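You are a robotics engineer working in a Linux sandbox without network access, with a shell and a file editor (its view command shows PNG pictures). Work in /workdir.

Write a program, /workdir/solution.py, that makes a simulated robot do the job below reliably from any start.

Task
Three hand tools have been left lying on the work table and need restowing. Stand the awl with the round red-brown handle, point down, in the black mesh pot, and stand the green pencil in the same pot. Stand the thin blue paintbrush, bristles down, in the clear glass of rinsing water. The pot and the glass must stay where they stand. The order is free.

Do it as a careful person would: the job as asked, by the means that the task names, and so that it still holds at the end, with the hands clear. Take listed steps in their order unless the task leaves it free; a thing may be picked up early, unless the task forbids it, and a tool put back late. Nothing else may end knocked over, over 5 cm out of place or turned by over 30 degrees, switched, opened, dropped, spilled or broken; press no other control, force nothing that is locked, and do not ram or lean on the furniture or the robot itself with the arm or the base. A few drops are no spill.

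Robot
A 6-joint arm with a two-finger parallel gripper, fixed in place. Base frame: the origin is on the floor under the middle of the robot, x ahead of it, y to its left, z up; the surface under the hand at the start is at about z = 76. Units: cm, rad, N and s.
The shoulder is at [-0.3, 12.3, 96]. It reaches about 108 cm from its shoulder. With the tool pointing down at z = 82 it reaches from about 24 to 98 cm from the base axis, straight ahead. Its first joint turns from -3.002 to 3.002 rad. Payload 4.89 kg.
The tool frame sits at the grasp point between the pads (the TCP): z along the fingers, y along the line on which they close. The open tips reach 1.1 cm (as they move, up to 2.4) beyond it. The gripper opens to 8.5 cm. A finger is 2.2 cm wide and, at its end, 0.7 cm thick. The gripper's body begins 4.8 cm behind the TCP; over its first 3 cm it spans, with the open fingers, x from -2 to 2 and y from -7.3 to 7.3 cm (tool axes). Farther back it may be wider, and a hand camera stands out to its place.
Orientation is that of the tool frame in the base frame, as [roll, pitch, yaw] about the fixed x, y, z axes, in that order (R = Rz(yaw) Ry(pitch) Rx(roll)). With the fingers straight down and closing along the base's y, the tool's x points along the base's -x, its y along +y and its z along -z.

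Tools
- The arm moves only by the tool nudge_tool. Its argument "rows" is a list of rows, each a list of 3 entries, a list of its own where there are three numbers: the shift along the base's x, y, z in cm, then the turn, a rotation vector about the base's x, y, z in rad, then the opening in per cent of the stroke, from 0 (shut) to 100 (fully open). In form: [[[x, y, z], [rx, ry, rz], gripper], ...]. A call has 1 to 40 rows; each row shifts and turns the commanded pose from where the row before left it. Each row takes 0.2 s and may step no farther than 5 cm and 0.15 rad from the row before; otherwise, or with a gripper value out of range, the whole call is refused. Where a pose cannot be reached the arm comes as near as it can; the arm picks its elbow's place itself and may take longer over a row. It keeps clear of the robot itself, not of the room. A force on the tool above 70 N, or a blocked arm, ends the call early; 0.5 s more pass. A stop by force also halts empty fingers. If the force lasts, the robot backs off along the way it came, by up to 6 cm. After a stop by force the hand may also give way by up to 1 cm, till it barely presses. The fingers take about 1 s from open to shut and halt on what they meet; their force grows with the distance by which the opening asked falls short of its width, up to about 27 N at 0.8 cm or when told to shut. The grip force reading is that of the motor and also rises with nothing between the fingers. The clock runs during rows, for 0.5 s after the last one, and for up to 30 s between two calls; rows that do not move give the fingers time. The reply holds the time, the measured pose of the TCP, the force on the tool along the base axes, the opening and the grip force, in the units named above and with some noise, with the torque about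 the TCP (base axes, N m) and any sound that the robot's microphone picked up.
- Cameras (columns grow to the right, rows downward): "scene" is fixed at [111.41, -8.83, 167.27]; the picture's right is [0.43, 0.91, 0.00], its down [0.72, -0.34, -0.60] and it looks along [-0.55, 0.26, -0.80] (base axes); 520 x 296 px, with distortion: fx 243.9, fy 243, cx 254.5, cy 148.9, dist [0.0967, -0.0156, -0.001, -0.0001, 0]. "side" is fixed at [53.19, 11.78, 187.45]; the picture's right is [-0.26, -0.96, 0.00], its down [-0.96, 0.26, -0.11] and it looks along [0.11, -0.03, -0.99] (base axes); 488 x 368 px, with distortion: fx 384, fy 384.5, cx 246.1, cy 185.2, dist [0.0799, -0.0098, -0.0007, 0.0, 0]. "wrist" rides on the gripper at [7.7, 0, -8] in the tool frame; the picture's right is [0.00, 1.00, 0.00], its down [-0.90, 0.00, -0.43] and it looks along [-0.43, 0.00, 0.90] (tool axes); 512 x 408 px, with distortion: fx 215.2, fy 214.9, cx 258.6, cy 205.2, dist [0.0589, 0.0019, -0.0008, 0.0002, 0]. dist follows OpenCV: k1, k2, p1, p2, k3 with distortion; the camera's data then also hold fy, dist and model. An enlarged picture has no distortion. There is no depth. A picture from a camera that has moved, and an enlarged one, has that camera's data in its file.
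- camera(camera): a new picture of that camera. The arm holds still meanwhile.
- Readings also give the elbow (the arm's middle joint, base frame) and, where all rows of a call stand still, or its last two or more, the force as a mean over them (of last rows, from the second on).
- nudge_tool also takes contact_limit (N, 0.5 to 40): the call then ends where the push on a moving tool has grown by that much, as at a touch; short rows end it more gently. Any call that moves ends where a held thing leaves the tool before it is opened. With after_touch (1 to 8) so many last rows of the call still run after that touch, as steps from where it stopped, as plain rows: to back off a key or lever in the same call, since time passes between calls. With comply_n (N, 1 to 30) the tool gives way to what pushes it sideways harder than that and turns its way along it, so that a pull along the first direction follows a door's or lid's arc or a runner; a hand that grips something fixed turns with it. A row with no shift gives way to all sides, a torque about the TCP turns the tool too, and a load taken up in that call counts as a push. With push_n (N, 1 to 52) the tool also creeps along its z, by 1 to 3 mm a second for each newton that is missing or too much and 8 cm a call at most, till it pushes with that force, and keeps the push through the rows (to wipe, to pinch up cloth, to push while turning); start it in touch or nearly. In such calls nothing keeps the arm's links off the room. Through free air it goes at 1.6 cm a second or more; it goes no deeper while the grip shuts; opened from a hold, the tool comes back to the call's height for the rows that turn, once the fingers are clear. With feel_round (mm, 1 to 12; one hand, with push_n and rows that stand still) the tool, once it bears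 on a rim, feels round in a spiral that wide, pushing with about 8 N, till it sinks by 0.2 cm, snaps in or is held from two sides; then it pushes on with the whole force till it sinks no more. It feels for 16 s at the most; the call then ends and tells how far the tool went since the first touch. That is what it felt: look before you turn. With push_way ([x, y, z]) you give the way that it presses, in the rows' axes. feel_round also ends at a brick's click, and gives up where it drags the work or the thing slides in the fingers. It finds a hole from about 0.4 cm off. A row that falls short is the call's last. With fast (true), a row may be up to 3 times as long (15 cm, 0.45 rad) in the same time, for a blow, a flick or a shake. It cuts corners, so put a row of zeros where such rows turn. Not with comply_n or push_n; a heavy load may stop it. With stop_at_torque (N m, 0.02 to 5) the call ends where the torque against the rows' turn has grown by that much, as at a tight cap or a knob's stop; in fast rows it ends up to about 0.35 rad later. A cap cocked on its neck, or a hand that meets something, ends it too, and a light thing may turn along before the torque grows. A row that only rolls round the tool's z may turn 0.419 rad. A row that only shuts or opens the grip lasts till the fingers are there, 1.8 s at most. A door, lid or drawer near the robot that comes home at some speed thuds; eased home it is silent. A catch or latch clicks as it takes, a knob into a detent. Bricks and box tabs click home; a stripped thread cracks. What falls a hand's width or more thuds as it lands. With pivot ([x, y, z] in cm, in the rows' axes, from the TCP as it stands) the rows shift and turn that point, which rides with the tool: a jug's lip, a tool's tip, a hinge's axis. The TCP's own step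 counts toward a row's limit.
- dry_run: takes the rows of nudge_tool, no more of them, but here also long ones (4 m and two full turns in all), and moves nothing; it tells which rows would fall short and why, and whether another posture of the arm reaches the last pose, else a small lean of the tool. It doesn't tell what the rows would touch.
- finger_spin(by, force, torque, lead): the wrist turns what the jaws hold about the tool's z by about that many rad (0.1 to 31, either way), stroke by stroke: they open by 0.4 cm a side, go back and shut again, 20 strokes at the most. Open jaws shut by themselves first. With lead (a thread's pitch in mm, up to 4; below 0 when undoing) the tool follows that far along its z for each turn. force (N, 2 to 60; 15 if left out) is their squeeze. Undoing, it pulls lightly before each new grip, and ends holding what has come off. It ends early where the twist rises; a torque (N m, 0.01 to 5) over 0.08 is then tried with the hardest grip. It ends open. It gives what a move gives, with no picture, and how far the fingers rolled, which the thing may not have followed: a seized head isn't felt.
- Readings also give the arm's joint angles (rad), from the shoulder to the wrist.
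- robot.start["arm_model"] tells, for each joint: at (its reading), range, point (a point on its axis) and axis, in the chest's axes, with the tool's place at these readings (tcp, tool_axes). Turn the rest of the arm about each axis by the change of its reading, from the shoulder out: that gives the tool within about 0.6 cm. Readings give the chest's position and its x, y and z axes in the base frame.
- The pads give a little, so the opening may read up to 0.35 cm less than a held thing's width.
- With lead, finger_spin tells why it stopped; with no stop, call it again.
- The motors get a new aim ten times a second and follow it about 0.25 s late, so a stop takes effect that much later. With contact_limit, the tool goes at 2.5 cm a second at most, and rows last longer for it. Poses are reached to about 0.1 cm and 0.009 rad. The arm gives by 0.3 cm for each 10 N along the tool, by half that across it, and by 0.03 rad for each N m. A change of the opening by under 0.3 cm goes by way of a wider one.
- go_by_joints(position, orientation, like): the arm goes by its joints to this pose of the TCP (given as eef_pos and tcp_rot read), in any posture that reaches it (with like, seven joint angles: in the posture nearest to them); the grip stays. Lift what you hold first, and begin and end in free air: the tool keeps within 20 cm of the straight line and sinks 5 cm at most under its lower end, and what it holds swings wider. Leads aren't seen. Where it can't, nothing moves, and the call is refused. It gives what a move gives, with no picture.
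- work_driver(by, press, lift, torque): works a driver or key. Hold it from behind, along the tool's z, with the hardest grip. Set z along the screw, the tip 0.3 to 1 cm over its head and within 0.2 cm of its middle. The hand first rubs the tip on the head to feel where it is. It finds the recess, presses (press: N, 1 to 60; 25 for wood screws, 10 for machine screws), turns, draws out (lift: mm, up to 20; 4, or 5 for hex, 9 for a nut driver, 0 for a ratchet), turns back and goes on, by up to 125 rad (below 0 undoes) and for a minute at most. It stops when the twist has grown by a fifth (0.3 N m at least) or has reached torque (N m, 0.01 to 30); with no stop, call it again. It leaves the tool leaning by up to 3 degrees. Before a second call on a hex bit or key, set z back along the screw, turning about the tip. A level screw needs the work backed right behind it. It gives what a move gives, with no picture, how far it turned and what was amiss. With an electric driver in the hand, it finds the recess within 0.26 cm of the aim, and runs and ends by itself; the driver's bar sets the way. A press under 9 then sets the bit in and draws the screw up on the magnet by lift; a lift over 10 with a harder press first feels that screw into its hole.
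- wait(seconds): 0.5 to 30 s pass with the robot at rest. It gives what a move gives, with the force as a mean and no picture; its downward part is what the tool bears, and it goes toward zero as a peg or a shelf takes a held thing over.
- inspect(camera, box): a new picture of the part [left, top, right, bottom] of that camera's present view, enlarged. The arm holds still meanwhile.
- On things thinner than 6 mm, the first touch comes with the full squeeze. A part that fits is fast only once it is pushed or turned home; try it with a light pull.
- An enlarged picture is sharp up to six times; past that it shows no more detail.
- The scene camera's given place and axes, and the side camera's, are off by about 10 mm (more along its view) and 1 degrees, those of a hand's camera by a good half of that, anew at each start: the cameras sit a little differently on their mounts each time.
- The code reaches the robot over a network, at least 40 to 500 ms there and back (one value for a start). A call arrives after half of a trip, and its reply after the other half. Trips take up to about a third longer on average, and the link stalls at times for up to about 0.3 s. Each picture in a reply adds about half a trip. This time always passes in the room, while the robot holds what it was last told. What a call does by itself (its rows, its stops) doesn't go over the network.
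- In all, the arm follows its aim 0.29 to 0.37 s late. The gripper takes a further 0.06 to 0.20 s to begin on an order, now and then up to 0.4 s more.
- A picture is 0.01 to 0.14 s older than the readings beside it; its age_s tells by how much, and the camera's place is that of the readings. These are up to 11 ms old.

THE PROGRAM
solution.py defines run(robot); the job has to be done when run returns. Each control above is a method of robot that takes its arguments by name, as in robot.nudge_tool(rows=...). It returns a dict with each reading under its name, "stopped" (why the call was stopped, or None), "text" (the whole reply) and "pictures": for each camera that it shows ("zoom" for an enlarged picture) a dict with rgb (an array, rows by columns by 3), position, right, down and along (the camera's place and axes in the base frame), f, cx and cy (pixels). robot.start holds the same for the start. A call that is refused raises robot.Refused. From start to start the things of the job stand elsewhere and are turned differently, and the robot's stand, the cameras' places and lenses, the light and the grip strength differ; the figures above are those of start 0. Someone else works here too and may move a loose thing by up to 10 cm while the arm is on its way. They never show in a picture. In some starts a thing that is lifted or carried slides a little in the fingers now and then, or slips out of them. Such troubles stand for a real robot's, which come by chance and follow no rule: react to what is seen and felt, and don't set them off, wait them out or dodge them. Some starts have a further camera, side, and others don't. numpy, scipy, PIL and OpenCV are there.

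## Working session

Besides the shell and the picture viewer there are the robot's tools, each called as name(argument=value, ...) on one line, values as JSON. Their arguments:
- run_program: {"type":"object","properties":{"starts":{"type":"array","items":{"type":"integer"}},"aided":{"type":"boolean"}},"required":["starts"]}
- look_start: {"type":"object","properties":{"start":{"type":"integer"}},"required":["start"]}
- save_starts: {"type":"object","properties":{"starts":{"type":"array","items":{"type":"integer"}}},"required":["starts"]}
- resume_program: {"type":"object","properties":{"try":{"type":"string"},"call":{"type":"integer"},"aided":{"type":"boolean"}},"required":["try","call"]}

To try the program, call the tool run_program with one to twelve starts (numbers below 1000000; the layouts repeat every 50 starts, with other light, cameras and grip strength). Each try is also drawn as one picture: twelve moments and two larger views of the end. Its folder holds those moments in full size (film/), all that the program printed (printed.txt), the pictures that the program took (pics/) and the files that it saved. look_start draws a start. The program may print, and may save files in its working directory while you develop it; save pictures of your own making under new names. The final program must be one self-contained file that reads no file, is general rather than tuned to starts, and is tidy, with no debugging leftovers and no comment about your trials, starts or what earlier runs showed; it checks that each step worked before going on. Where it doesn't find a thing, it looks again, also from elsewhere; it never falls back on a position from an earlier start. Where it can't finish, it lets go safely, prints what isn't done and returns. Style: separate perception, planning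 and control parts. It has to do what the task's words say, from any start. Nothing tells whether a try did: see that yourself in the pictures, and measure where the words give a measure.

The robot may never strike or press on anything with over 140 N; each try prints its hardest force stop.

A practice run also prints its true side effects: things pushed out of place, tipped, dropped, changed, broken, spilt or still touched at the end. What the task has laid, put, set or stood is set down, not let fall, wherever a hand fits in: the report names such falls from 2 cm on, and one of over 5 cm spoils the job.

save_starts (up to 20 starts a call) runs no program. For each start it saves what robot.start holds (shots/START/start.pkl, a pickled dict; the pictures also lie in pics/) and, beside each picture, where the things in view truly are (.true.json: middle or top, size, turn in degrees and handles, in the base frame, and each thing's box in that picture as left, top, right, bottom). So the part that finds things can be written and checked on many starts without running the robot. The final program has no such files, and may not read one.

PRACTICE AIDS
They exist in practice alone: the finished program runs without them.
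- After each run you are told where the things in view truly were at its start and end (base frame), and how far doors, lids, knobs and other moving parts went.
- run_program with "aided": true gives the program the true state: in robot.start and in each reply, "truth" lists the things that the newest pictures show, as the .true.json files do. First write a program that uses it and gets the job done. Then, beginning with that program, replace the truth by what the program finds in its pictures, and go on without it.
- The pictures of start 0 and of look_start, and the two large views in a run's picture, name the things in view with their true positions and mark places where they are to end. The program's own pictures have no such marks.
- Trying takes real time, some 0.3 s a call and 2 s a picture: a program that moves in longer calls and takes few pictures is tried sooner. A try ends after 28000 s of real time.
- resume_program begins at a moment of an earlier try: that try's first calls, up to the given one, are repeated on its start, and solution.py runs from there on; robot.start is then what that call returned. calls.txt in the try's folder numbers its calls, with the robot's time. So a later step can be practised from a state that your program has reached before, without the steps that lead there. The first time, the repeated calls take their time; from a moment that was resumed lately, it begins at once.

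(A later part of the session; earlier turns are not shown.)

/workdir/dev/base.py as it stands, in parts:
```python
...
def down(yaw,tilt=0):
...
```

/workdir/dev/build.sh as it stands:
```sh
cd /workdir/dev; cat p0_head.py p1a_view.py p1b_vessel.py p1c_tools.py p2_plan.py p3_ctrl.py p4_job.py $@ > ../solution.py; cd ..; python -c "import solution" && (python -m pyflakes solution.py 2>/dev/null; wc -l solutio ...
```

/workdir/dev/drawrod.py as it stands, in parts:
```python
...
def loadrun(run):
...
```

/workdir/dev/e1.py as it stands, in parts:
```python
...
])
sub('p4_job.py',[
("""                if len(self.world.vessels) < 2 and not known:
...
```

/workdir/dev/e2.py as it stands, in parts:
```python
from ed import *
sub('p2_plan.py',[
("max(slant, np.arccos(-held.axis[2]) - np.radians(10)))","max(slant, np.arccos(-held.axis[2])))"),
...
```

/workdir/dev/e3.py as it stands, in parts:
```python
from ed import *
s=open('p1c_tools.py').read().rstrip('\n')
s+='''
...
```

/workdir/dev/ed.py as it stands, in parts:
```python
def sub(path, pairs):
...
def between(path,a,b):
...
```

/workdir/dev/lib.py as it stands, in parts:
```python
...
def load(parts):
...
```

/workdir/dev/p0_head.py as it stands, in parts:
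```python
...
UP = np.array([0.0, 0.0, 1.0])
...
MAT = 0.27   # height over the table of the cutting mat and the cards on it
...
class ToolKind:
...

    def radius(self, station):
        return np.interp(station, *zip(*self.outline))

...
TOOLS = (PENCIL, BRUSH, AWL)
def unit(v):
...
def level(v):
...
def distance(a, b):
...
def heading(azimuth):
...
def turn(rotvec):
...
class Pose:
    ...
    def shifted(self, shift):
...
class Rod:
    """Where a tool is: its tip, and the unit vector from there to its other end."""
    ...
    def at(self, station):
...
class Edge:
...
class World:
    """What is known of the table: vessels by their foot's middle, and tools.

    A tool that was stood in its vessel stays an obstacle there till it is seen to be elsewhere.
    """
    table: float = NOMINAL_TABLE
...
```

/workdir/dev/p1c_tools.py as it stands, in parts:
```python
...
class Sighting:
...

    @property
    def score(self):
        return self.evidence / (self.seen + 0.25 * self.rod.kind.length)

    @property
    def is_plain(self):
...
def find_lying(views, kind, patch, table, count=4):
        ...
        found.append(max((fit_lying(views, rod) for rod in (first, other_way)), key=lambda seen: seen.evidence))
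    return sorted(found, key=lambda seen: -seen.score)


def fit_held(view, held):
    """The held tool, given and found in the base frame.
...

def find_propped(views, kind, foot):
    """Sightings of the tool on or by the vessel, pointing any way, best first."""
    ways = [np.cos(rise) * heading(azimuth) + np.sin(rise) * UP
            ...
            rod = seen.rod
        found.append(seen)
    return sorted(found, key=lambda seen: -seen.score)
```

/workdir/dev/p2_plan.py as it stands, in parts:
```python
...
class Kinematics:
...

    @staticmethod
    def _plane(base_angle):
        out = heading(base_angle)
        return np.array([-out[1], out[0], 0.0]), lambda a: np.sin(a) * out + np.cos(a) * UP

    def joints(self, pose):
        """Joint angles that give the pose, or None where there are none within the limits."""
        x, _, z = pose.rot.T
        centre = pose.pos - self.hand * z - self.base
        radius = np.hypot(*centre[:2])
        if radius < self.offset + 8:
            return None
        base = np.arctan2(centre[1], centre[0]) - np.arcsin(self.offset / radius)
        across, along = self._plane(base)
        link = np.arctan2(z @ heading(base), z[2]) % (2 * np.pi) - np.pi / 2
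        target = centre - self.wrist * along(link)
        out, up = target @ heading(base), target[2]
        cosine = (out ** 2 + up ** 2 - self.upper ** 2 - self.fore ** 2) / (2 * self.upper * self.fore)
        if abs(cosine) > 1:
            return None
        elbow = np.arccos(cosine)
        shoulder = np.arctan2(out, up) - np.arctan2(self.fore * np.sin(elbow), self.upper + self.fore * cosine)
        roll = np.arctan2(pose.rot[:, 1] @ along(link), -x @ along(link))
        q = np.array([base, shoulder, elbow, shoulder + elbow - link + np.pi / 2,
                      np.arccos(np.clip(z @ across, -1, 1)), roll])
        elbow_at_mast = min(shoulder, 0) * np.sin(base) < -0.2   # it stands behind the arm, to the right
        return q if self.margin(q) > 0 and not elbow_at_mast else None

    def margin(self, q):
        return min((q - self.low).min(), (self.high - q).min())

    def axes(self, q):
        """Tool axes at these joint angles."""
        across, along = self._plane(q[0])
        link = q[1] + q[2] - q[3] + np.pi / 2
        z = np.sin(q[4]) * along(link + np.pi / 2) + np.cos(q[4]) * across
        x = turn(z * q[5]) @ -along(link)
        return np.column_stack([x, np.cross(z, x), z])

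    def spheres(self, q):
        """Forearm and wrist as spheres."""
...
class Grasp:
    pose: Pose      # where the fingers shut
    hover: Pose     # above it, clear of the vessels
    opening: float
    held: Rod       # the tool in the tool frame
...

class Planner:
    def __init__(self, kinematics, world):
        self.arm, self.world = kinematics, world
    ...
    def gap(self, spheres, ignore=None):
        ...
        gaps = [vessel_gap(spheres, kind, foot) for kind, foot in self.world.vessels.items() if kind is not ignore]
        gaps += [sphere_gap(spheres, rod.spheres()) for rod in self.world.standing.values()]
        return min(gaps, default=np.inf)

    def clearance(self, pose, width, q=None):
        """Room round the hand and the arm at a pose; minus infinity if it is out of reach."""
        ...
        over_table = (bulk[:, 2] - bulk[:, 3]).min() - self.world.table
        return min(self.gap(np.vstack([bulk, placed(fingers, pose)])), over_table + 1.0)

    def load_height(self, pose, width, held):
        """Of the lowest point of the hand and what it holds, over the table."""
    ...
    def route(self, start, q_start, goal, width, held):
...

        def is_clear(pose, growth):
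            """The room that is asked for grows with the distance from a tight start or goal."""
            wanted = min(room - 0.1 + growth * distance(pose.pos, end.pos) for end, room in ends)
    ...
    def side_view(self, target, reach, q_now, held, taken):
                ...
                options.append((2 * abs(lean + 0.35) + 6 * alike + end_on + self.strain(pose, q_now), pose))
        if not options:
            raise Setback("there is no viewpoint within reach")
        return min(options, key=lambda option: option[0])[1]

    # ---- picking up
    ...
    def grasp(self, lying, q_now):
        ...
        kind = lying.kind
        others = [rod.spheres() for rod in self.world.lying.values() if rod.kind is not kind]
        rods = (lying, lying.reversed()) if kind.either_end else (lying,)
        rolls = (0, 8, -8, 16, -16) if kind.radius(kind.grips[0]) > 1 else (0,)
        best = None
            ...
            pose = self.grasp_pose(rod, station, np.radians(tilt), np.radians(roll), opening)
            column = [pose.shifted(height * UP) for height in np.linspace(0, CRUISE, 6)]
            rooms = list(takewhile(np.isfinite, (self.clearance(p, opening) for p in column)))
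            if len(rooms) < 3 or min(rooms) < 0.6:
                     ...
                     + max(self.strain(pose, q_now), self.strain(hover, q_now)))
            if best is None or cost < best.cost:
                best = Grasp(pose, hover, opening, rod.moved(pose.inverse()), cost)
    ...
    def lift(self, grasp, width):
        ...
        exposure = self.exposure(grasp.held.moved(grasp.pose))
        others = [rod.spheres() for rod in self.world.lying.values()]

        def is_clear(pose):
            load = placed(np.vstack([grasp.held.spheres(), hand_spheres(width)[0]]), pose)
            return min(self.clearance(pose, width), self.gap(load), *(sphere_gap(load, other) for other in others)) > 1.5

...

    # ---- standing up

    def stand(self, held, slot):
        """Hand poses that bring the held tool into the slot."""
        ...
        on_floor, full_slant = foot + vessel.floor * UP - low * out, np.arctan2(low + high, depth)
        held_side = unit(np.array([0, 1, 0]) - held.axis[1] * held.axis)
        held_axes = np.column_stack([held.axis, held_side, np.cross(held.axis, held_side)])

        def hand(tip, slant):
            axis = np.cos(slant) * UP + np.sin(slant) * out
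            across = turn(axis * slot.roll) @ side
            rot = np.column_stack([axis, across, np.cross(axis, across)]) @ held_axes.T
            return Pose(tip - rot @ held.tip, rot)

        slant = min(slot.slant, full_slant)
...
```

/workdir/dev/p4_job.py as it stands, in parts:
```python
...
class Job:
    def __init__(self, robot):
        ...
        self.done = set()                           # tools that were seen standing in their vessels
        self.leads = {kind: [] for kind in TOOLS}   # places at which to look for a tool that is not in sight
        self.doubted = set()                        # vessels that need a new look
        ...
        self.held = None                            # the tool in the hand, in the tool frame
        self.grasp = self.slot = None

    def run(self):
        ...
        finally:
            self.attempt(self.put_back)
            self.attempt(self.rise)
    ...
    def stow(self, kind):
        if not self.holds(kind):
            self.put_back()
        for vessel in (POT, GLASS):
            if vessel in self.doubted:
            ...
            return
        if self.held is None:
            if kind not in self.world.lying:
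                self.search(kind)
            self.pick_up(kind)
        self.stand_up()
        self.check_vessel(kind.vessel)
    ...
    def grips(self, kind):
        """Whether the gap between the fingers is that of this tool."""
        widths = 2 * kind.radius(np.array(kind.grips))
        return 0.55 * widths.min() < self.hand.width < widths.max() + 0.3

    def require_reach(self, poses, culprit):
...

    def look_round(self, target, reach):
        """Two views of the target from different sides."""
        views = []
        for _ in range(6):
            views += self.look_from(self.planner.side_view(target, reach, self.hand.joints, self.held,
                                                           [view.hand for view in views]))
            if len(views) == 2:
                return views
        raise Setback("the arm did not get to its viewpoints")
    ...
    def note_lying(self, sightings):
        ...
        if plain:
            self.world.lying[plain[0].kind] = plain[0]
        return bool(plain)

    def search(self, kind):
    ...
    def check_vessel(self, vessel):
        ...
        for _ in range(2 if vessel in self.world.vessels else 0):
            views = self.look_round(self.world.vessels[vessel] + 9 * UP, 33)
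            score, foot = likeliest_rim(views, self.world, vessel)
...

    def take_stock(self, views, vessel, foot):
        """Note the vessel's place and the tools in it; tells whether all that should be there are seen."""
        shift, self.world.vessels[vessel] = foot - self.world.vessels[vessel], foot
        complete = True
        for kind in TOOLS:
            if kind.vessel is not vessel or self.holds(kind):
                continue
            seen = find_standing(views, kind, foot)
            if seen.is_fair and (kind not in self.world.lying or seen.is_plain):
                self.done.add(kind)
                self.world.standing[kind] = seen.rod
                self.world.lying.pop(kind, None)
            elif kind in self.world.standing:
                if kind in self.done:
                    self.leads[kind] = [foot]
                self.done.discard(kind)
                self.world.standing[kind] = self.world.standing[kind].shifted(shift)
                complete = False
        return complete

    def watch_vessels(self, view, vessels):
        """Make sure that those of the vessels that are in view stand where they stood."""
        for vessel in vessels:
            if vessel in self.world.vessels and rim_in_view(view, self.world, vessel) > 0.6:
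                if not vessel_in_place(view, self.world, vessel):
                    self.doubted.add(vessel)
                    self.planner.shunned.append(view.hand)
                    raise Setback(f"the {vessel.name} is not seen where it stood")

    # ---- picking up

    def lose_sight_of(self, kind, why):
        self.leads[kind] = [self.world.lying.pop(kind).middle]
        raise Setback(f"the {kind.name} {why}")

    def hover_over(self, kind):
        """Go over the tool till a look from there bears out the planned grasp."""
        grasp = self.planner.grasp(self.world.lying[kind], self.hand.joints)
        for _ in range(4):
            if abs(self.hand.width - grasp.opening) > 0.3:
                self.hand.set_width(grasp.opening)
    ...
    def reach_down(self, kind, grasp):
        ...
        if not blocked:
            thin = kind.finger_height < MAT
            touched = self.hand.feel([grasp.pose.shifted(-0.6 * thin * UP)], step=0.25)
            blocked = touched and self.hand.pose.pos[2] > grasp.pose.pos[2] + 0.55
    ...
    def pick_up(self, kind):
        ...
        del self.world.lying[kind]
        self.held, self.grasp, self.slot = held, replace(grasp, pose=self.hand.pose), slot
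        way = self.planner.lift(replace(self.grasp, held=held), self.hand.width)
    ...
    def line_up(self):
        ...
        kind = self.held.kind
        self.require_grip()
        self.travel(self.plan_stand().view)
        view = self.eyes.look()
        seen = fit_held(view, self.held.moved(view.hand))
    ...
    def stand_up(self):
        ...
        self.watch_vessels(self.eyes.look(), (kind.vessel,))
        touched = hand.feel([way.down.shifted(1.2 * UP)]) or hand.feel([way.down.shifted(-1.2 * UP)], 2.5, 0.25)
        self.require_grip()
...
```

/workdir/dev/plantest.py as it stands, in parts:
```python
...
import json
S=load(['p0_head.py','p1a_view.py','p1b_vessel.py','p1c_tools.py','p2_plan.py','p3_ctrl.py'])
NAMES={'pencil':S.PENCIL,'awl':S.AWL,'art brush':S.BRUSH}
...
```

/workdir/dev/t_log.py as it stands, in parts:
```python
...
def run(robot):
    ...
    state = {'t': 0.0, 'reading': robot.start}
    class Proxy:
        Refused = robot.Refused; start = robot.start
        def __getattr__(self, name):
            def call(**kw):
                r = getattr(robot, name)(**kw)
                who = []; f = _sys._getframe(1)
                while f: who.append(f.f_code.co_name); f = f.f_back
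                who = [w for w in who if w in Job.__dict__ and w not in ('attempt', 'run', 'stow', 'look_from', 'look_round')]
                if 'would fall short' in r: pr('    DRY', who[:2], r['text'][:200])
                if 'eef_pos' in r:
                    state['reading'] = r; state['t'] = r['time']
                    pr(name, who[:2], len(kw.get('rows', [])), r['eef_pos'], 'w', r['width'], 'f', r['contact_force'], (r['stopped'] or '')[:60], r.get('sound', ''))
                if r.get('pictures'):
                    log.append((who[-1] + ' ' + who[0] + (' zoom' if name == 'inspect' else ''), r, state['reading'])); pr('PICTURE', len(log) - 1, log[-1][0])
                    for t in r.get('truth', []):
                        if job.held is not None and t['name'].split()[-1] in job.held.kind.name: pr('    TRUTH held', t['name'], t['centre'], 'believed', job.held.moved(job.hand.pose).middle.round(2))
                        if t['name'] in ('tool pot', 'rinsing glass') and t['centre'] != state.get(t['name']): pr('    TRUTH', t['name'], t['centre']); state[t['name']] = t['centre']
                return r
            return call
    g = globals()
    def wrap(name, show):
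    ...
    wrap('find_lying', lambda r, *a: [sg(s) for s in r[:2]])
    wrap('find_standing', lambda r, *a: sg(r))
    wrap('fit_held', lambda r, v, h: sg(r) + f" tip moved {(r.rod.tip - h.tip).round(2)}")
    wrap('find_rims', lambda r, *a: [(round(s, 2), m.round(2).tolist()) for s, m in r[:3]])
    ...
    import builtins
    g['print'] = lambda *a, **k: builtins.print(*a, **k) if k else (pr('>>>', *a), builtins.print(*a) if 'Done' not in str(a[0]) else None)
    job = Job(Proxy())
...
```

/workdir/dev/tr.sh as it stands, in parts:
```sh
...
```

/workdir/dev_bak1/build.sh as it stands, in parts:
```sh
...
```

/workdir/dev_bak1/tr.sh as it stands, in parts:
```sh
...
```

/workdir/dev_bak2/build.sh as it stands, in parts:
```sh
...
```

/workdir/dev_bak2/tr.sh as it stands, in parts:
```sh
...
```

```bash
cd /workdir/dev; cat > e4.py <<'E'
from ed import *
sub('p1c_tools.py',[
('''def find_propped(views, kind, foot):
    """Sightings of the tool on or by the vessel, pointing any way, best first."""''','''def find_askew(views, kind, foot):
    """The plainest sighting of the tool in, on or by the vessel, pointing any way; None if there is none."""'''),
('''    return sorted(found, key=lambda seen: -seen.score)


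''' if False else '''        found.append(seen)
    return sorted(found, key=lambda seen: -seen.score)
''','''        found.append(seen)
    return max((seen for seen in found if seen.is_plain), key=lambda seen: seen.evidence, default=None)


def refutes(askew, standing, view_count):
    """Whether a free sighting is both better than that of the tool standing, and different from it."""
    station = np.mean(askew.rod.kind.paint.span)
    differs = (distance(askew.rod.at(station), standing.rod.at(station)) > 2.5
               or abs(askew.rod.axis @ standing.rod.axis) < np.cos(0.16))
    return differs and (not standing.is_fair or askew.evidence > standing.evidence + 1.2 * view_count)
'''),
])
sub('p0_head.py',[
('''    """What is known of the table: vessels by their foot's middle, and tools.

    A tool that was stood in its vessel stays an obstacle there till it is seen to be elsewhere.
    """''','''    """What is known of the table: vessels by their foot's middle, and tools.

    A tool that stands in a vessel or leans on one stays an obstacle there till it is seen to be elsewhere.
    """'''),
])
sub('p2_plan.py',[
('''    pose: Pose      # where the fingers shut
    hover: Pose     # above it, clear of the vessels
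''','''    pose: Pose      # where the fingers shut
    hover: Pose     # where they come from
'''),
('''class Planner:
''','''def holding(held, rod, across):
    """The hand pose that has the held tool where the rod is, with the pads closing in this direction."""
    side = unit(np.array([0, 1, 0]) - held.axis[1] * held.axis)
    rot = (np.column_stack([rod.axis, across, np.cross(rod.axis, across)])
           @ np.column_stack([held.axis, side, np.cross(held.axis, side)]).T)
    return Pose(rod.tip - rot @ held.tip, rot)


def cheapest(options, failure):
    """The best of the (cost, choice) pairs."""
    cost, choice = min(options, key=lambda option: option[0], default=(np.inf, None))
    if not np.isfinite(cost):
        raise Setback(failure)
    return choice


class Planner:
'''),
("""        gaps += [sphere_gap(spheres, rod.spheres()) for rod in self.world.standing.values()]
""","""        gaps += [sphere_gap(spheres, rod.spheres()) for kind, rod in self.world.standing.items() if kind is not ignore]
"""),
("def clearance(self, pose, width, q=None):","def clearance(self, pose, width, q=None, ignore=None):"),
("self.gap(np.vstack([bulk, placed(fingers, pose)])), over_table","self.gap(np.vstack([bulk, placed(fingers, pose)]), ignore), over_table"),
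("""    def load_height(self""",'''    def column(self, pose, width):
        """The pose at carrying height over this one, or as high as the arm reaches, and the least room on the way."""
        poses = [pose.shifted(height * UP) for height in np.linspace(0, CRUISE, 6)]
        rooms = list(takewhile(np.isfinite, (self.clearance(up, width) for up in poses)))
        return poses[len(rooms) - 1], min(rooms) if len(rooms) > 2 else -np.inf

    def gap_to_lying(self, spheres, ignore=None):
        return min((sphere_gap(spheres, rod.spheres()) for kind, rod in self.world.lying.items() if kind is not ignore),
                   default=np.inf)

    def load_height(self'''),
("""        if not options:
            raise Setback("there is no viewpoint within reach")
        return min(options, key=lambda option: option[0])[1]
""","""        return cheapest(options, "there is no viewpoint within reach")
"""),
("""        others = [rod.spheres() for rod in self.world.lying.values() if rod.kind is not kind]
        rods =""","""        rods ="""),
(between('p2_plan.py',"            column = [pose.shifted(height * UP) for height in np.linspace(0, CRUISE, 6)]\n            rooms","            if best is None or cost < best.cost"),
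"""            hover, room = self.column(pose, opening)
            if room < 0.6:
                continue
            beside = self.gap_to_lying(placed(hand_spheres(opening)[0], pose), kind)
            cost += (1.5 * max(0.0, 2.5 - room) + 4 * max(0.0, 0.6 - beside) + (CRUISE - distance(hover.pos, pose.pos)) / 6
                     + max(self.strain(pose, q_now), self.strain(hover, q_now)))
"""),
("""        others = [rod.spheres() for rod in self.world.lying.values()]

        def is_clear""","""
        def is_clear"""),
("self.gap(load), *(sphere_gap(load, other) for other in others)) > 1.5","self.gap(load), self.gap_to_lying(load)) > 1.5"),
("""    # ---- standing up

    def stand(self""",'''    @staticmethod
    def way_out(pose, rod):
        """Hand poses that draw a leaning tool off its vessel: first along itself, then up."""
        drawn = pose.shifted(2.5 * np.sign(rod.axis[2]) * rod.axis + UP)
        return [drawn.shifted(height * UP) for height in (0, 4, 8)]

    def rescue(self, rod, q_now):
        """Any grasp of a tool that leans on a vessel; it need only serve to lay the tool down."""
        kind, options = rod.kind, []
        opening, (first, last) = kind.openings[0] + 1.2, kind.paint.span
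        stations = np.arange(first + 1, last - 1.5, 1.5) if kind.is_thin else kind.grips
        for tilt, facing, station, roll in product(np.radians((40, 20, 0)), (1, -1), stations, np.radians(range(0, 360, 20))):
            axis = -facing * np.array([np.cos(tilt), 0, np.sin(tilt)])
            held = Rod(kind, np.array([0, 0, 1.5]) - station * axis, axis)
            pose = holding(held, rod, turn(roll * rod.axis) @ unit(np.cross(UP, rod.axis)))
            fingers = pose.rot[:, 2]
            if fingers[2] > -0.3 or self.load_height(pose, opening, None) < 0.3:
                continue
            way = [pose.shifted(-back * fingers) for back in (0, 4, 8)] + self.way_out(pose, rod)
            room = min(self.clearance(stop, opening, ignore=kind) for stop in way)
            if room > 0.5:
                cost = (1.5 * max(0.0, 2.5 - room) + 2 * fingers[2] + abs(station - (first + last) / 2) / 10
                        + max(self.strain(stop, q_now) for stop in way))
                options.append((cost, Grasp(pose, way[2], opening, held, cost)))
        return cheapest(options, f"the hand cannot get at the {kind.name}")

    def laying(self, held, place, q_now):
        """Poses over and at a free spot for the held tool, as near as may be to a place where it lay."""
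        kind, options = held.kind, []
        shifts = [np.zeros(3)] + [far * heading(way) for far, way in product((5, 10, 16), np.radians(range(0, 360, 45)))]
        for shift, swing, side in product(shifts, (0, np.pi), (1, -1)):
            rod = place.swung(kind.length / 2, swing).shifted(shift)
            pose = holding(held, rod, side * unit(np.cross(UP, rod.axis)))
            pose = pose.shifted(max(0.0, -self.load_height(pose, 1.0, None)) * UP)
            hover, room = self.column(pose, kind.openings[0])
            room = min(room, self.gap(rod.spheres()) - 1, self.gap_to_lying(rod.spheres()) - 1)
            if pose.rot[2, 2] < -0.5 and room > 0.6:
                options.append((np.linalg.norm(shift) / 4 + max(0.0, 3 - room) + 0.3 * self.exposure(rod)
                                + max(self.strain(pose, q_now), self.strain(hover, q_now)), (hover, pose)))
        return cheapest(options, f"there is no room to lay the {kind.name} down")

    # ---- standing up

    def stand(self'''),
("""        held_side = unit(np.array([0, 1, 0]) - held.axis[1] * held.axis)
        held_axes = np.column_stack([held.axis, held_side, np.cross(held.axis, held_side)])
""",""),
("""            across = turn(axis * slot.roll) @ side
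            rot = np.column_stack([axis, across, np.cross(axis, across)]) @ held_axes.T
            return Pose(tip - rot @ held.tip, rot)
""","""            return holding(held, Rod(kind, tip, axis), turn(axis * slot.roll) @ side)
"""),
("rolls = (0, 8, -8, 16, -16) if kind.radius(kind.grips[0]) > 1 else (0,)","rolls = (0,) if kind.is_thin else (0, 8, -8, 16, -16)"),
])
sub('p0_head.py',[
("""    def radius(self, station):""","""    @property
    def is_thin(self):
        return self.radius(self.grips[0]) < 1

    def radius(self, station):"""),
])
sub('p4_job.py',[
("""        self.leads = {kind""","""        self.askew = set()                          # tools that lean on a vessel in some other way
        self.homes = {}                             # where each tool was first seen lying
        self.leads = {kind"""),
("        self.grasp = self.slot = None\n","        self.slot = None                            # its way into its vessel\n"),
("""        if not self.holds(kind):
            self.put_back()
""","""        if not self.holds(kind) or self.slot is None:
            self.lay_down()
"""),
("""        if self.held is None:
            if kind not in self.world.lying:
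""","""        if self.held is None:
            if kind in self.askew:
                self.rescue(kind)
            if kind not in self.world.lying:
"""),
("self.attempt(self.put_back)","self.attempt(self.lay_down)"),
("""        widths = 2 * kind.radius(np.array(kind.grips))
        return 0.55 * widths.min() < self.hand.width < widths.max() + 0.3
""","""        widths = 2 * kind.radius(np.array(kind.grips))
        return 0.5 * widths.min() < self.hand.width < widths.max() + 0.3
"""),
('''    def look_round(self, target, reach):
        """Two views of the target from different sides."""
        views = []
        for _ in range(6):''','''    def look_round(self, target, reach, count=2):
        """Views of the target from different sides."""
        views = []
        for _ in range(count + 4):'''),
("if len(views) == 2:\n                return views","if len(views) == count:\n                return views"),
("""            self.world.lying[plain[0].kind] = plain[0]
""","""            self.world.lying[plain[0].kind] = plain[0]
            self.homes.setdefault(plain[0].kind, plain[0])
"""),
("views = self.look_round(self.world.vessels[vessel] + 9 * UP, 33)","views = self.look_round(self.world.vessels[vessel] + 9 * UP, 33, 3)"),
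(between('p4_job.py',"    def take_stock","    def watch_vessels"),
'''    def take_stock(self, views, vessel, foot):
        """Note the vessel's place and the tools in or on it; tells whether all that should be there are seen."""
        shift, self.world.vessels[vessel] = foot - self.world.vessels[vessel], foot
        complete = True
        for kind in TOOLS:
            own, last = kind.vessel is vessel, self.world.standing.get(kind)
            was_here = last is not None and distance(level(last.middle + shift), level(foot)) < 12
            if self.holds(kind) or not own and (kind in self.done or kind in self.world.lying):
                continue
            standing = find_standing(views, kind, foot) if own else None
            askew = None if kind in self.world.lying else find_askew(views, kind, foot)
            if askew and (not own or refutes(askew, standing, len(views))):
                self.note_askew(askew.rod)
            elif own and standing.is_fair and (kind not in self.world.lying or standing.is_plain):
                self.done.add(kind)
                self.askew.discard(kind)
                self.world.standing[kind] = standing.rod
                self.world.lying.pop(kind, None)
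            elif was_here:
                if kind in self.done | self.askew:
                    self.leads[kind] = [foot]
                self.done.discard(kind)
                self.askew.discard(kind)
                self.world.standing[kind] = last.shifted(shift)
                complete = False
        return complete

    def note_askew(self, rod):
        """Note a tool that is at a vessel but does not stand in it as it should."""
        kind = rod.kind
        self.done.discard(kind)
        self.leads[kind] = [level(rod.middle) + self.world.table * UP]
        self.homes.setdefault(kind, lying_rod(kind, self.world.table, rod.middle, 0))
        if rod.spheres()[:, 2].max() > self.world.table + 5:
            self.askew.add(kind)
            self.world.standing[kind] = rod
        else:
            self.askew.discard(kind)
            self.world.standing.pop(kind, None)

'''),
("""            thin = kind.finger_height < MAT
            touched = self.hand.feel([grasp.pose.shifted(-0.6 * thin * UP)], step=0.25)""","""            touched = self.hand.feel([grasp.pose.shifted(-0.6 * kind.is_thin * UP)], step=0.25)"""),
(between('p4_job.py',"        self.held, self.grasp, self.slot = held","    # ---- standing up"),
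'''        self.held, self.slot = held, slot
        way = self.planner.lift(replace(grasp, pose=self.hand.pose, held=held), self.hand.width)
        self.hand.go(way if self.hand.can_follow(way) else [grasp.hover], step=3.0)

    def rescue(self, kind):
        """Take a tool off the vessel on which it has come to lean, and lay it on the table."""
        rod = self.world.standing[kind]
        grasp = self.planner.rescue(rod, self.hand.joints)
        way_out = self.planner.way_out(grasp.pose, rod)
        self.hand.set_width(grasp.opening)
        self.travel(grasp.hover)
        self.require_reach([grasp.pose, *way_out], grasp.pose)
        self.doubted.update(vessel for vessel, foot in self.world.vessels.items() if distance(foot, rod.middle) < 20)
        self.planner.shunned.append(grasp.pose)
        if not self.hand.feel([grasp.pose]):
            self.hand.set_width(0)
        if not self.grips(kind):
            self.hand.set_width(grasp.opening)
            self.hand.feel([grasp.hover], force=8)
            raise Setback(f"the leaning {kind.name} was missed")
        self.askew.discard(kind)
        del self.world.standing[kind]
        self.held, self.slot = grasp.held, None
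        if self.hand.feel(way_out, force=5):
            raise Setback(f"the {kind.name} did not come away freely")
        self.rise()
        self.lay_down()

    def lay_down(self):
        """Lay the held tool flat on the table."""
        if self.held is None:
            return
        kind = self.held.kind
        self.require_grip()
        hover, pose = self.planner.laying(self.held, self.homes[kind], self.hand.joints)
        self.travel(hover)
        self.hand.feel([pose], force=4)
        self.require_grip()
        self.leads[kind] = [self.held.moved(self.hand.pose).middle]
        self.held = None
        self.hand.set_width(kind.openings[0])
        self.rise()

'''),
("""            self.require_grip()
            self.put_back()
""","""            self.lay_down()
"""),
("way.down.shifted(-1.2 * UP)], 2.5, 0.25)","way.down.shifted(-2.2 * UP)], 2.5, 0.25)"),
])
sub('t_log.py',[
("    wrap('find_standing', lambda r, *a: sg(r))\n","    wrap('find_standing', lambda r, *a: f'ev {r.evidence:.1f} ' + sg(r))\n    wrap('find_askew', lambda r, *a: r and f'ev {r.evidence:.1f} ' + sg(r))\n"),
])
E
python e4.py; cat > x9.py <<'E'
from drawrod import *
import json
S2=load(['p0_head.py','p1a_view.py','p1b_vessel.py','p1c_tools.py','p2_plan.py','p3_ctrl.py'])
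V,t=loadrun('014_start16')
for idx in ((39,40,42),(45,46,48),(70,71,73),(73,74,76),(56,57,59),(17,18,39)):
    vs=[V[i] for i in idx]; foot=np.array([36.9,34.7,t]); a=S.find_standing(vs,S.PENCIL,foot); b=S.find_askew(vs,S.PENCIL,foot)
    print(idx,round(a.evidence,1),round(b.evidence,1),b.rod.middle.round(1),b.rod.axis.round(2),S.refutes(b,a,3))
S=S2
d=pickle.load(open('../shots/16/start.pkl','rb')); K=S.Kinematics(d); W=S.World(); P=S.Planner(K,W)
class Rb: start=d
q=S.Hand(Rb).joints; W.vessels[S.POT]=np.array([36.9,34.7,76]); n=np.array([0.7071,0.7071,0]); W.edge=S.Edge(n,38.6)
for k,mid,ax in ((S.PENCIL,[41.3,35.5,86.5],[.86,.3,.41]),(S.PENCIL,[41.3,35.5,86.5],[-.86,-.3,-.41]),(S.AWL,[44,34.7,82],[.7,0,-.7]),(S.BRUSH,[39.5,34.7,86],[-.55,0,-.83]),(S.BRUSH,[37,34.7,86.3],[0,1,0.01])):
    ax=S.unit(np.array(ax)); rod=S.Rod(k,np.array(mid)-ax*k.length/2,ax); W.standing={k:rod}; t0=time.time()
    try:
        g=P.rescue(rod,q); t1=time.time(); W.standing={}
        h,p=P.laying(g.held,S.lying_rod(k,76,np.array([57,21.7,76]),2.0),q)
        print(k.name,round(g.cost,2),g.pose.pos.round(1),g.pose.rot[:,2].round(2),g.held.tip.round(1),p.pos.round(1),g.held.moved(p).middle.round(1),f'{t1-t0:.1f} {time.time()-t1:.1f}')
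    except S.Setback as e: print(k.name,e)
E
python x9.py
```

```text
(39, 40, 42) 8.5 26.3 [41.2 35.5 86.5] [-0.87 -0.3  -0.39] True
(45, 46, 48) 1.5 16.6 [41.  35.4 86.4] [0.86 0.3  0.41] True
(70, 71, 73) 3.9 24.7 [41.  35.4 86.5] [-0.87 -0.29 -0.39] True
(73, 74, 76) 15.2 21.2 [41.9 36.3 84.2] [ 0.9   0.42 -0.12] True
(56, 57, 59) 6.8 25.9 [40.8 35.4 86.2] [-0.88 -0.29 -0.38] True
(17, 18, 39) 8.8 27.7 [40.8 35.3 86.4] [0.86 0.28 0.42] True
pencil -1.37 [44.4 36.6 89.2] [-0.26 -0.09 -0.96] [9. 0. 9.] [58.7 18.  78.4] [57.  21.7 77.3] 1.7 0.5
pencil -1.39 [44.2 36.5 89.1] [-0.26 -0.09 -0.96] [-4.4  0.  -2.2] [58.6 18.2 78.4] [57.  21.7 77.3] 1.6 0.4
awl -1.29 [48.3 34.7 79.4] [-0.09 -0.   -1.  ] [-10.9   0.   -7.6] [57.3 21.  78.8] [59.3 16.7 77.1] 0.1 0.4
paintbrush -0.73 [41.5 34.7 91.1] [ 0.28  0.   -0.96] [-5.3  0.  -2.9] [60.4 14.2 78.4] [58.2 19.  77.3] 1.7 0.4
paintbrush -1.13 [37.  42.3 87.9] [ 0.    0.01 -1.  ] [18.9  0.   1.5] [61.4 12.1 78.5] [58.2 19.  77. ] 2.0 0.3
```

```bash
cd /workdir/dev; python - <<'E'
s=open('t_log.py').read()
s=s.replace("""                r = getattr(robot, name)(**kw)
                who = []; f = _sys._getframe(1)
                while f: who.append(f.f_code.co_name); f = f.f_back
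                who = [w for w in who if w in Job.__dict__ and w not in ('attempt', 'run', 'stow', 'look_from', 'look_round')]
""","""                who = []; f = _sys._getframe(1)
                while f: who.append(f.f_code.co_name); f = f.f_back
                who = [w for w in who if w in Job.__dict__ and w not in ('attempt', 'run', 'stow', 'look_from', 'look_round')]
                r = None
                if name == 'nudge_tool' and job.held is not None and plans[job.held.kind.name]:
                    phase, frac = plans[job.held.kind.name][0]
                    if who[:2] == ['travel', phase]:
                        plans[job.held.kind.name].pop(0); rows = kw['rows'][:max(1, int(round(frac * len(kw['rows']))))]
                        z = [0, 0, 0]; w = (job.hand.width + 1.5) / 8.5 * 100
                        r0 = robot.nudge_tool(rows=rows); robot.nudge_tool(rows=[[z, z, w]]); robot.wait(seconds=1.0); r = dict(robot.nudge_tool(rows=[[z, z, 0]]), stopped='INJECTED')
                        robot.wait(seconds=2.0); T = {t['name'].split()[-1]: t for t in robot.camera(camera='scene')['truth']}
                        t = T.get(job.held.kind.name.replace('paint', '')); foot = job.world.vessels[job.held.kind.vessel]
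                        pr('>>> INJECT', job.held.kind.name, phase, round(frac, 2), 'slant', round(np.degrees(np.arccos(job.held.moved(job.hand.pose).axis[2]))), t and ((np.array(t['centre']) - foot).round(1), t['foot_top_z']))
                if r is None: r = getattr(robot, name)(**kw)
""")
s=s.replace("    class Proxy:","""    rs = np.random.RandomState(int(_time.time()) % 100000)
    plans = {k.name: [(('line_up', rs.uniform(0.75, 1.15)) if rs.rand() < 0.5 else ('stand_up', rs.uniform(0.1, 0.6))) for _ in range(2)] for k in TOOLS}
    class Proxy:""")
s=s.replace("if 'Done' not in str(a[0]) else None","if 'NOT DONE' in str(a[0]) else None")
open('t_inject.py','w').write(s)
E
cd ..; sh dev/build.sh t_inject.py
```

```text
1722 solution.py
```

run_program(starts=[50,51,52,58], aided=true)

```text
start 50: the program ran to its end; ended at 677 s after 389 calls; force stops 0; side effects: none; picture: runs/015_start50/film.png
truly, at the start (base frame, cm): awl middle [87.3, 28.1, 77.1], turned -60.0 degrees; tool pot middle [42.6, 33.4, 80.9], turned 168.0 degrees; art brush middle [66.2, 12.3, 76.5], turned 152.0 degrees; rinsing glass middle [84.3, -8.2, 80.6], turned 176.0 degrees; pencil middle [58.6, -3.1, 76.4], turned -68.0 degrees; yellow thread middle [79.2, 22.2, 76.3]
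truly, at the end (base frame, cm): awl middle [40.6, 34.4, 83.4], turned -152.0 degrees; tool pot middle [39.9, 33.6, 80.9], turned 168.0 degrees; art brush middle [86.7, -11.0, 86.1], turned 128.0 degrees; rinsing glass middle [84.3, -8.2, 80.6], turned 176.0 degrees; pencil middle [40.0, 32.1, 83.6], turned -96.0 degrees; red thread tail middle [83.4, 16.8, 76.3]; red thread middle [82.6, 19.0, 76.3]; yellow thread tail middle [82.3, 22.0, 76.2]; yellow thread middle [79.2, 22.2, 76.3]; stitched sample middle [110.2, 11.6, 76.5], turned -118.0 degrees
truly, parts that move: lamp post turns from 0 (shut) to 60 (open) degrees: 0 at the start, 0 to 0 on the way, 0 at the end; lamp switch turns from -12 (shut) to 12 (open) degrees: 12 at the start, 12 to 12 on the way, 12 at the end

start 51: the program ran to its end; ended at 546 s after 314 calls; force stops 0; side effects: none; picture: runs/015_start51/film.png
truly, at the start (base frame, cm): awl middle [87.3, 21.0, 77.1], turned -60.0 degrees; tool pot middle [32.3, 27.7, 80.9], turned -98.0 degrees; art brush middle [68.4, 3.9, 76.5], turned -30.0 degrees; rinsing glass middle [79.7, -25.4, 80.6], turned 58.0 degrees; pencil middle [61.5, -4.6, 76.4], turned -29.0 degrees
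truly, at the end (base frame, cm): awl middle [32.0, 28.8, 83.4], turned -104.0 degrees; tool pot middle [31.5, 28.0, 80.9], turned -99.0 degrees; art brush middle [80.0, -21.6, 86.0], turned -94.0 degrees; rinsing glass middle [79.7, -25.4, 80.6], turned 58.0 degrees; pencil middle [30.9, 29.7, 83.6], turned 86.0 degrees

start 52: the program ran to its end; ended at 740 s after 434 calls; force stops 0; side effects: none; picture: runs/015_start52/film.png
truly, at the start (base frame, cm): awl middle [83.8, 24.5, 77.1], turned -60.0 degrees; tool pot middle [38.5, 18.4, 80.9], turned -86.0 degrees; art brush middle [53.5, -1.3, 76.5], turned -49.0 degrees; rinsing glass middle [74.2, -5.2, 80.6], turned -109.0 degrees; pencil middle [62.6, 5.3, 76.4], turned -172.0 degrees
truly, at the end (base frame, cm): awl middle [38.8, 17.5, 83.4], turned 153.0 degrees; tool pot middle [37.9, 17.8, 80.9], turned -89.0 degrees; art brush middle [75.4, -1.6, 86.1], turned -108.0 degrees; rinsing glass middle [74.2, -5.2, 80.6], turned -109.0 degrees; pencil middle [36.8, 19.1, 83.6], turned 105.0 degrees; curved needle middle [74.0, 10.6, 76.3], turned 129.0 degrees; red thread tail middle [79.6, 13.3, 76.3]; curved needle middle [79.9, 13.8, 76.3], turned 51.0 degrees; red thread middle [79.1, 15.5, 76.3]; yellow thread middle [75.7, 18.7, 76.3]; yellow thread tail middle [78.8, 18.5, 76.2]

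start 58: the program ran to its end; ended at 754 s after 430 calls; force stops 0; side effects: none; picture: runs/015_start58/film.png
truly, at the start (base frame, cm): awl middle [90.9, 24.5, 77.1], turned -60.0 degrees; tool pot middle [35.9, 33.0, 80.9], turned -11.0 degrees; art brush middle [74.5, 12.8, 76.5], turned 131.0 degrees; rinsing glass middle [65.8, 3.0, 80.6], turned -46.0 degrees; pencil middle [52.0, 15.4, 76.4], turned -86.0 degrees; blank board middle [42.4, 59.4, 76.1], turned 42.0 degrees; blank board middle [49.1, 52.0, 76.1], turned 47.0 degrees; cover board middle [31.5, 69.7, 76.1], turned -42.0 degrees
truly, at the end (base frame, cm): awl middle [36.5, 32.8, 83.4], turned -180.0 degrees; tool pot middle [35.5, 33.1, 80.9], turned -8.0 degrees; art brush middle [68.3, 0.3, 86.1], turned 134.0 degrees; rinsing glass middle [65.8, 3.0, 80.6], turned -46.0 degrees; pencil middle [36.8, 34.4, 83.7], turned 10.0 degrees; yellow thread middle [82.8, 18.7, 76.3]; red thread tail middle [86.9, 13.2, 76.3]; red thread middle [86.2, 15.4, 76.3]
```

```bash
cd /workdir; for s in 50 51 52 58; do echo == $s; grep -E ">>>|TRUTH (tool pot|rinsing)|\['rescue'\]" runs/015_start$s/trace.txt | grep -vE "Done|INJECTED|has left" | sed 's/nudge_tool //; s/array//' | cut -c1-130; done
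```

```text
== 50
[   2.9]     TRUTH tool pot [42.6, 33.4, 80.9]
[   2.9]     TRUTH rinsing glass [84.3, -8.2, 80.6]
[ 104.5] >>> INJECT pencil stand_up 0.15 slant 49 (([ 0.5, -8.4,  0.4]), [75.8, 76.9])
[ 124.6]     TRUTH tool pot [42.5, 33.4, 80.9]
[ 178.2] >>> INJECT pencil stand_up 0.16 slant 49 (([ -0.8, -11.8,   0.4]), [75.9, 76.9])
[ 318.7] >>> INJECT paintbrush stand_up 0.59 slant 49 (([ 2.4, -2.8, 10.1]), [76.8, 95.4])
[ 370.5] >>> INJECT awl line_up 0.94 slant 84 (([-7.1,  0.8,  1. ]), [74.4, 79.6])
[ 393.3]     TRUTH tool pot [40.7, 34.2, 80.9]
[ 442.3] >>> INJECT awl stand_up 0.51 slant 38 (([-4.3, 46.3,  1.9]), [75.7, 80.1])
[ 463.6]     TRUTH tool pot [40.7, 33.6, 80.9]
[ 493.6] >>> Setback: the awl was not found
[ 626.0]     TRUTH tool pot [39.9, 33.6, 80.9]
== 51
[   4.7]     TRUTH tool pot [32.3, 27.7, 80.9]
[   4.7]     TRUTH rinsing glass [79.7, -25.4, 80.6]
[ 102.5] >>> INJECT pencil line_up 0.95 slant 90 (([-0.9,  1.5,  7.6]), [76.3, 90.9])
[ 143.2] >>> Setback: there is no clear way for a move
[ 169.8] >>> Setback: the paintbrush is no longer held
[ 211.7] >>> INJECT paintbrush stand_up 0.39 slant 65 (([ 0.3,  3.7, 10. ]), [76.9, 95.1])
[ 270.4] >>> INJECT awl stand_up 0.29 slant 37 (([ 8.3, -7.7,  1. ]), [73.8, 80.1])
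[ 342.3] >>> INJECT awl stand_up 0.54 slant 44 (([ 37.2, -21.7,   0.9]), [74.4, 79.4])
[ 366.4]     TRUTH tool pot [31.5, 28.2, 80.9]
[ 390.6] >>> Setback: the awl was not found
[ 493.1]     TRUTH tool pot [31.5, 28.0, 80.9]
[ 501.0] >>> Setback: there is no clear way for a move
== 52
[   4.3]     TRUTH tool pot [38.5, 18.4, 80.9]
[   4.3]     TRUTH rinsing glass [74.2, -5.2, 80.6]
[ 100.0] >>> INJECT pencil line_up 0.95 slant 90 (([ 1.1, 17. ,  0.4]), [75.8, 76.9])
[ 172.1] >>> INJECT pencil line_up 1.14 slant 90 (([-3.7, 17.7,  0.4]), [76.0, 76.8])
[ 301.0] >>> INJECT paintbrush stand_up 0.39 slant 53 (([ 9.5, 12.4,  0.7]), [76.0, 77.4])
[ 361.3] >>> INJECT paintbrush line_up 0.86 slant 90 (([-5.1, 14.2,  0.5]), [75.7, 77.3])
[ 490.8] >>> INJECT awl stand_up 0.29 slant 44 (([-5.8,  7.5,  1. ]), [73.8, 80.1])
[ 510.8]     TRUTH tool pot [38.1, 18.3, 80.9]
[ 555.0] >>> INJECT awl stand_up 0.54 slant 42 (([11.8,  8.3,  0.9]), [73.8, 80.1])
[ 574.5]     TRUTH tool pot [37.9, 17.7, 80.9]
[ 588.2] ['rescue'] 1 [43.49, 3.63, 104.06] w 6.58 f [-0.6, -0.4, -1.1]  
[ 596.4] ['rescue'] 4 [47.83, 32.01, 79.43] w 6.55 f [0.7, 0.3, 0.5]  
[ 598.0] ['rescue'] 1 [47.83, 32.01, 79.46] w 3.39 f [0.4, -0.3, 0.5]  
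[ 603.0] ['rescue'] 8 [48.19, 29.83, 89.29] w 3.39 f [0.4, 0.4, -1.2]  
[ 682.7]     TRUTH tool pot [37.9, 17.8, 80.9]
== 58
[   3.6]     TRUTH tool pot [35.9, 33.0, 80.9]
[   3.6]     TRUTH rinsing glass [65.8, 3.0, 80.6]
[  97.1] >>> Setback: a move did not arrive (stopped in row 6: the held thing left the tool; the commanded pose is now the measure
[ 134.0] >>> Setback: the pencil is not between the fingers
[ 173.4] >>> Setback: a move did not arrive (stopped in row 8: the held thing left the tool; the commanded pose is now the measure
[ 220.9] >>> INJECT paintbrush stand_up 0.59 slant 50 (([ 2.5, -2.5, 10. ]), [76.8, 95.4])
[ 273.8] >>> INJECT awl line_up 0.88 slant 84 (([-10.8,   6.1,   0.8]), [74.4, 79.4])
[ 339.3] >>> INJECT awl line_up 0.94 slant 84 (([6.3, 5.5, 0.9]), [74.4, 79.6])
[ 363.8]     TRUTH tool pot [35.5, 33.1, 80.9]
[ 485.0] >>> INJECT pencil line_up 0.83 slant 90 (([17.2, 12.4,  0.3]), [75.9, 76.9])
[ 558.4] >>> INJECT pencil line_up 0.8 slant 90 (([16.5, 12.7,  0.3]), [75.8, 76.9])
[ 634.1] >>> Setback: the pencil is no longer held
```

```bash
cd /workdir; sh dev/tr.sh 015_start50 590 628 170 | grep -v "find_rims\|rim_i"; echo; grep -n "TRUTH tool pot" runs/014_start18/trace.txt; sh dev/tr.sh 014_start18 222 262 170 | grep -v "find_rims\|rim_i"; echo;  sh dev/tr.sh 015_start58 112 135 200 | grep -v "find_rims\|rim_i"; sh dev/tr.sh 015_start51 138 145 170| grep -v "find_rims\|rim_i"
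```

```text
[ 591.4] ['reach_down', 'pick_up'] 6 [37.63, 73.92, 80.36] w 5.41 f [-0.6, 0.0, 0.4]  
[ 593.2] ['reach_down', 'pick_up'] 5 [37.98, 74.2, 79.26] w 5.41 f [0.1, 0.8, 0.3]  
[ 593.2] PICTURE 81 pick_up pick_up
[ 595.1] ['pick_up'] 1 [37.98, 74.19, 79.27] w 3.28 f [0.9, -0.2, -0.1]  
[ 596.9] ['pick_up'] 4 [37.56, 74.34, 91.08] w 3.28 f [0.3, 0.2, 0.1]  
[ 602.4] ['travel', 'line_up'] 22 [49.8, 37.3, 103.29] w 3.24 f [0.0, 0.1, -1.0]  
[ 603.4] ['travel', 'line_up'] 1 [49.35, 37.78, 103.14] w 3.24 f [0.0, -0.1, -0.3]  
[ 603.4] PICTURE 82 stand_up line_up
[ 603.4]     TRUTH held awl [45.4, 36.4, 97.9] believed [45.93 36.83 97.34]
[ 603.4]     fit_held awl score 0.25/0.74 mid [46.1 36.5 97.3] axis [0.65 0.2  0.73] tip moved [ 0.22 -0.46 -0.09]
[ 606.4] ['travel', 'stand_up'] 8 [41.54, 35.52, 103.93] w 3.24 f [0.2, 0.7, -0.7]  
[ 609.4] ['stand_up'] 3 [41.06, 35.34, 98.77] w 3.24 f [0.3, 0.4, -0.1]  
[ 609.4] PICTURE 83 stand_up stand_up
[ 609.4]     TRUTH held awl [40.6, 34.9, 92.2] believed [41.31 35.39 91.96]
[ 613.0] ['stand_up'] 4 [39.31, 35.12, 92.58] w 3.24 f [0.3, 0.3, -1.0]  
[ 615.7] ['stand_up'] 14 [39.48, 34.96, 90.9] w 3.24 f [-0.1, 0.1, 0.1] stopped in row 10: TOUCH
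[ 618.0] ['stand_up'] 4 [42.43, 35.74, 90.44] w 3.24 f [0.4, -0.5, -1.5]  
[ 619.4] ['stand_up'] 1 [42.43, 35.74, 90.45] w 5.33 f [0.1, -0.2, 1.0]  
[ 620.6] wait ['stand_up'] 0 [42.43, 35.74, 90.45] w 5.33 f [-0.3, -0.3, 0.4]  
[ 622.6] ['stand_up'] 6 [40.53, 35.41, 100.39] w 5.33 f [-0.2, 0.3, 1.1]  
[ 624.3] ['check_vessel'] 1 [40.53, 35.41, 100.39] w 8.53 f [0.2, -0.8, -1.2]  
[ 626.0] ['travel', 'check_vessel'] 4 [34.85, 33.23, 109.12] w 8.53 f [-0.3, 0.0, 0.6]  
[ 626.0] PICTURE 84 check_vessel check_vessel
[ 626.0]     TRUTH tool pot [39.9, 33.6, 80.9]

3:[   4.6]     TRUTH tool pot [35.1, 46.6, 80.9]
171:[ 261.1]     TRUTH tool pot [34.6, 46.6, 80.9]
[ 224.9] ['reach_down', 'pick_up'] 6 [83.64, 40.94, 80.56] w 5.39 f [-0.2, -0.5, -0.6]  
[ 227.0] ['reach_down', 'pick_up'] 6 [83.9, 40.92, 79.41] w 5.39 f [0.1, -0.1, 0.4]  
[ 227.0] PICTURE 29 pick_up pick_up
[ 229.0] ['pick_up'] 1 [83.91, 40.91, 79.46] w 3.36 f [-0.8, -0.2, 0.4]  
[ 230.8] ['pick_up'] 4 [83.89, 40.93, 91.2] w 3.36 f [-0.2, 0.0, -0.3]  
[ 237.4] ['travel', 'line_up'] 27 [42.66, 40.4, 103.58] w 3.36 f [-0.8, 0.3, -1.4]  
[ 237.4] PICTURE 30 stand_up line_up
[ 237.4]     TRUTH held awl [39.6, 42.1, 97.4] believed [39.51 42.25 97.52]
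[ 237.4]     fit_held awl score 0.30/0.80 mid [39.9 42.  97.2] axis [ 0.53 -0.31  0.79] tip moved [ 0.86 -0.49 -0.84]
[ 240.0] ['travel', 'stand_up'] 5 [35.6, 44.46, 104.15] w 3.36 f [0.8, 0.2, -1.0]  
[ 243.0] ['stand_up'] 3 [34.98, 44.58, 99.29] w 3.36 f [0.4, -0.4, -1.3]  
[ 243.0] PICTURE 31 stand_up stand_up
[ 243.0]     TRUTH held awl [34.7, 44.7, 92.2] believed [35.07 44.54 92.11]
[ 246.9] ['stand_up'] 4 [33.61, 45.41, 93.23] w 3.36 f [1.2, -0.4, -0.8]  
[ 249.5] ['stand_up'] 10 [33.68, 45.48, 91.57] w 3.36 f [-0.7, -0.7, 0.6] stopped in row 9: TOUCH
[ 251.9] ['stand_up'] 4 [36.28, 44.06, 91.25] w 3.36 f [-0.4, -0.4, -0.8]  
[ 253.3] ['stand_up'] 1 [36.28, 44.06, 91.25] w 5.46 f [0.5, 0.3, 0.5]  
[ 254.5] wait ['stand_up'] 0 [36.28, 44.07, 91.25] w 5.46 f [0.3, -0.2, 0.1]  
[ 256.7] ['stand_up'] 6 [35.3, 44.49, 100.84] w 5.46 f [0.0, 0.5, -0.7]  
[ 258.5] ['check_vessel'] 1 [35.3, 44.49, 100.84] w 8.52 f [-0.1, -0.8, 0.6]  
[ 261.1] ['travel', 'check_vessel'] 8 [29.65, 44.66, 109.56] w 8.52 f [-0.3, -0.2, -0.7]  
[ 261.1] PICTURE 32 check_vessel check_vessel
[ 261.1]     TRUTH tool pot [34.6, 46.6, 80.9]

[ 115.0] ['hover_over', 'pick_up'] 1 [60.22, 21.95, 104.51] w 3.08 f [0.2, -0.6, -0.4]  
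[ 123.5] ['travel', 'hover_over'] 38 [53.01, 20.6, 90.94] w 3.08 f [0.1, 0.0, 0.1]  
[ 123.5] PICTURE 18 pick_up hover_over
[ 123.5]     find_lying ['pencil score 0.53/1.05 mid [52.9 15.3 76.4] axis [ 0.03 -1.    0.  ]', 'pencil score 0.43/0.95 mid [53.  14.  76.4] axis [ 0.03 -1.    0.  ]']
[ 125.5] ['hover_over', 'pick_up'] 1 [52.82, 20.7, 90.66] w 3.08 f [-0.6, 0.6, 0.1]  
[ 130.7] ['reach_down', 'pick_up'] 6 [52.75, 20.56, 79.85] w 3.08 f [0.2, 0.0, 0.9]  
[ 133.1] ['reach_down', 'pick_up'] 8 [52.83, 20.72, 78.5] w 3.08 f [0.6, 0.4, 0.3] stopped in row 8: TOUCH
[ 134.0] ['reach_down', 'pick_up'] 1 [52.89, 20.65, 78.61] w 3.08 f [0.1, 0.4, -0.2]  
[ 134.0] PICTURE 19 pick_up pick_up
[ 134.0] >>> Setback: the pencil is not between the fingers
[ 143.2] ['hover_over', 'pick_up'] 1 [23.71, 33.49, 107.51] w 3.06 f [0.6, -0.4, -0.3]  
[ 143.2] >>> Setback: there is no clear way for a move
[ 144.8] wait ['recover'] 0 [23.71, 33.49, 107.51] w 3.06 f [0.5, -0.6, -0.1]  
```

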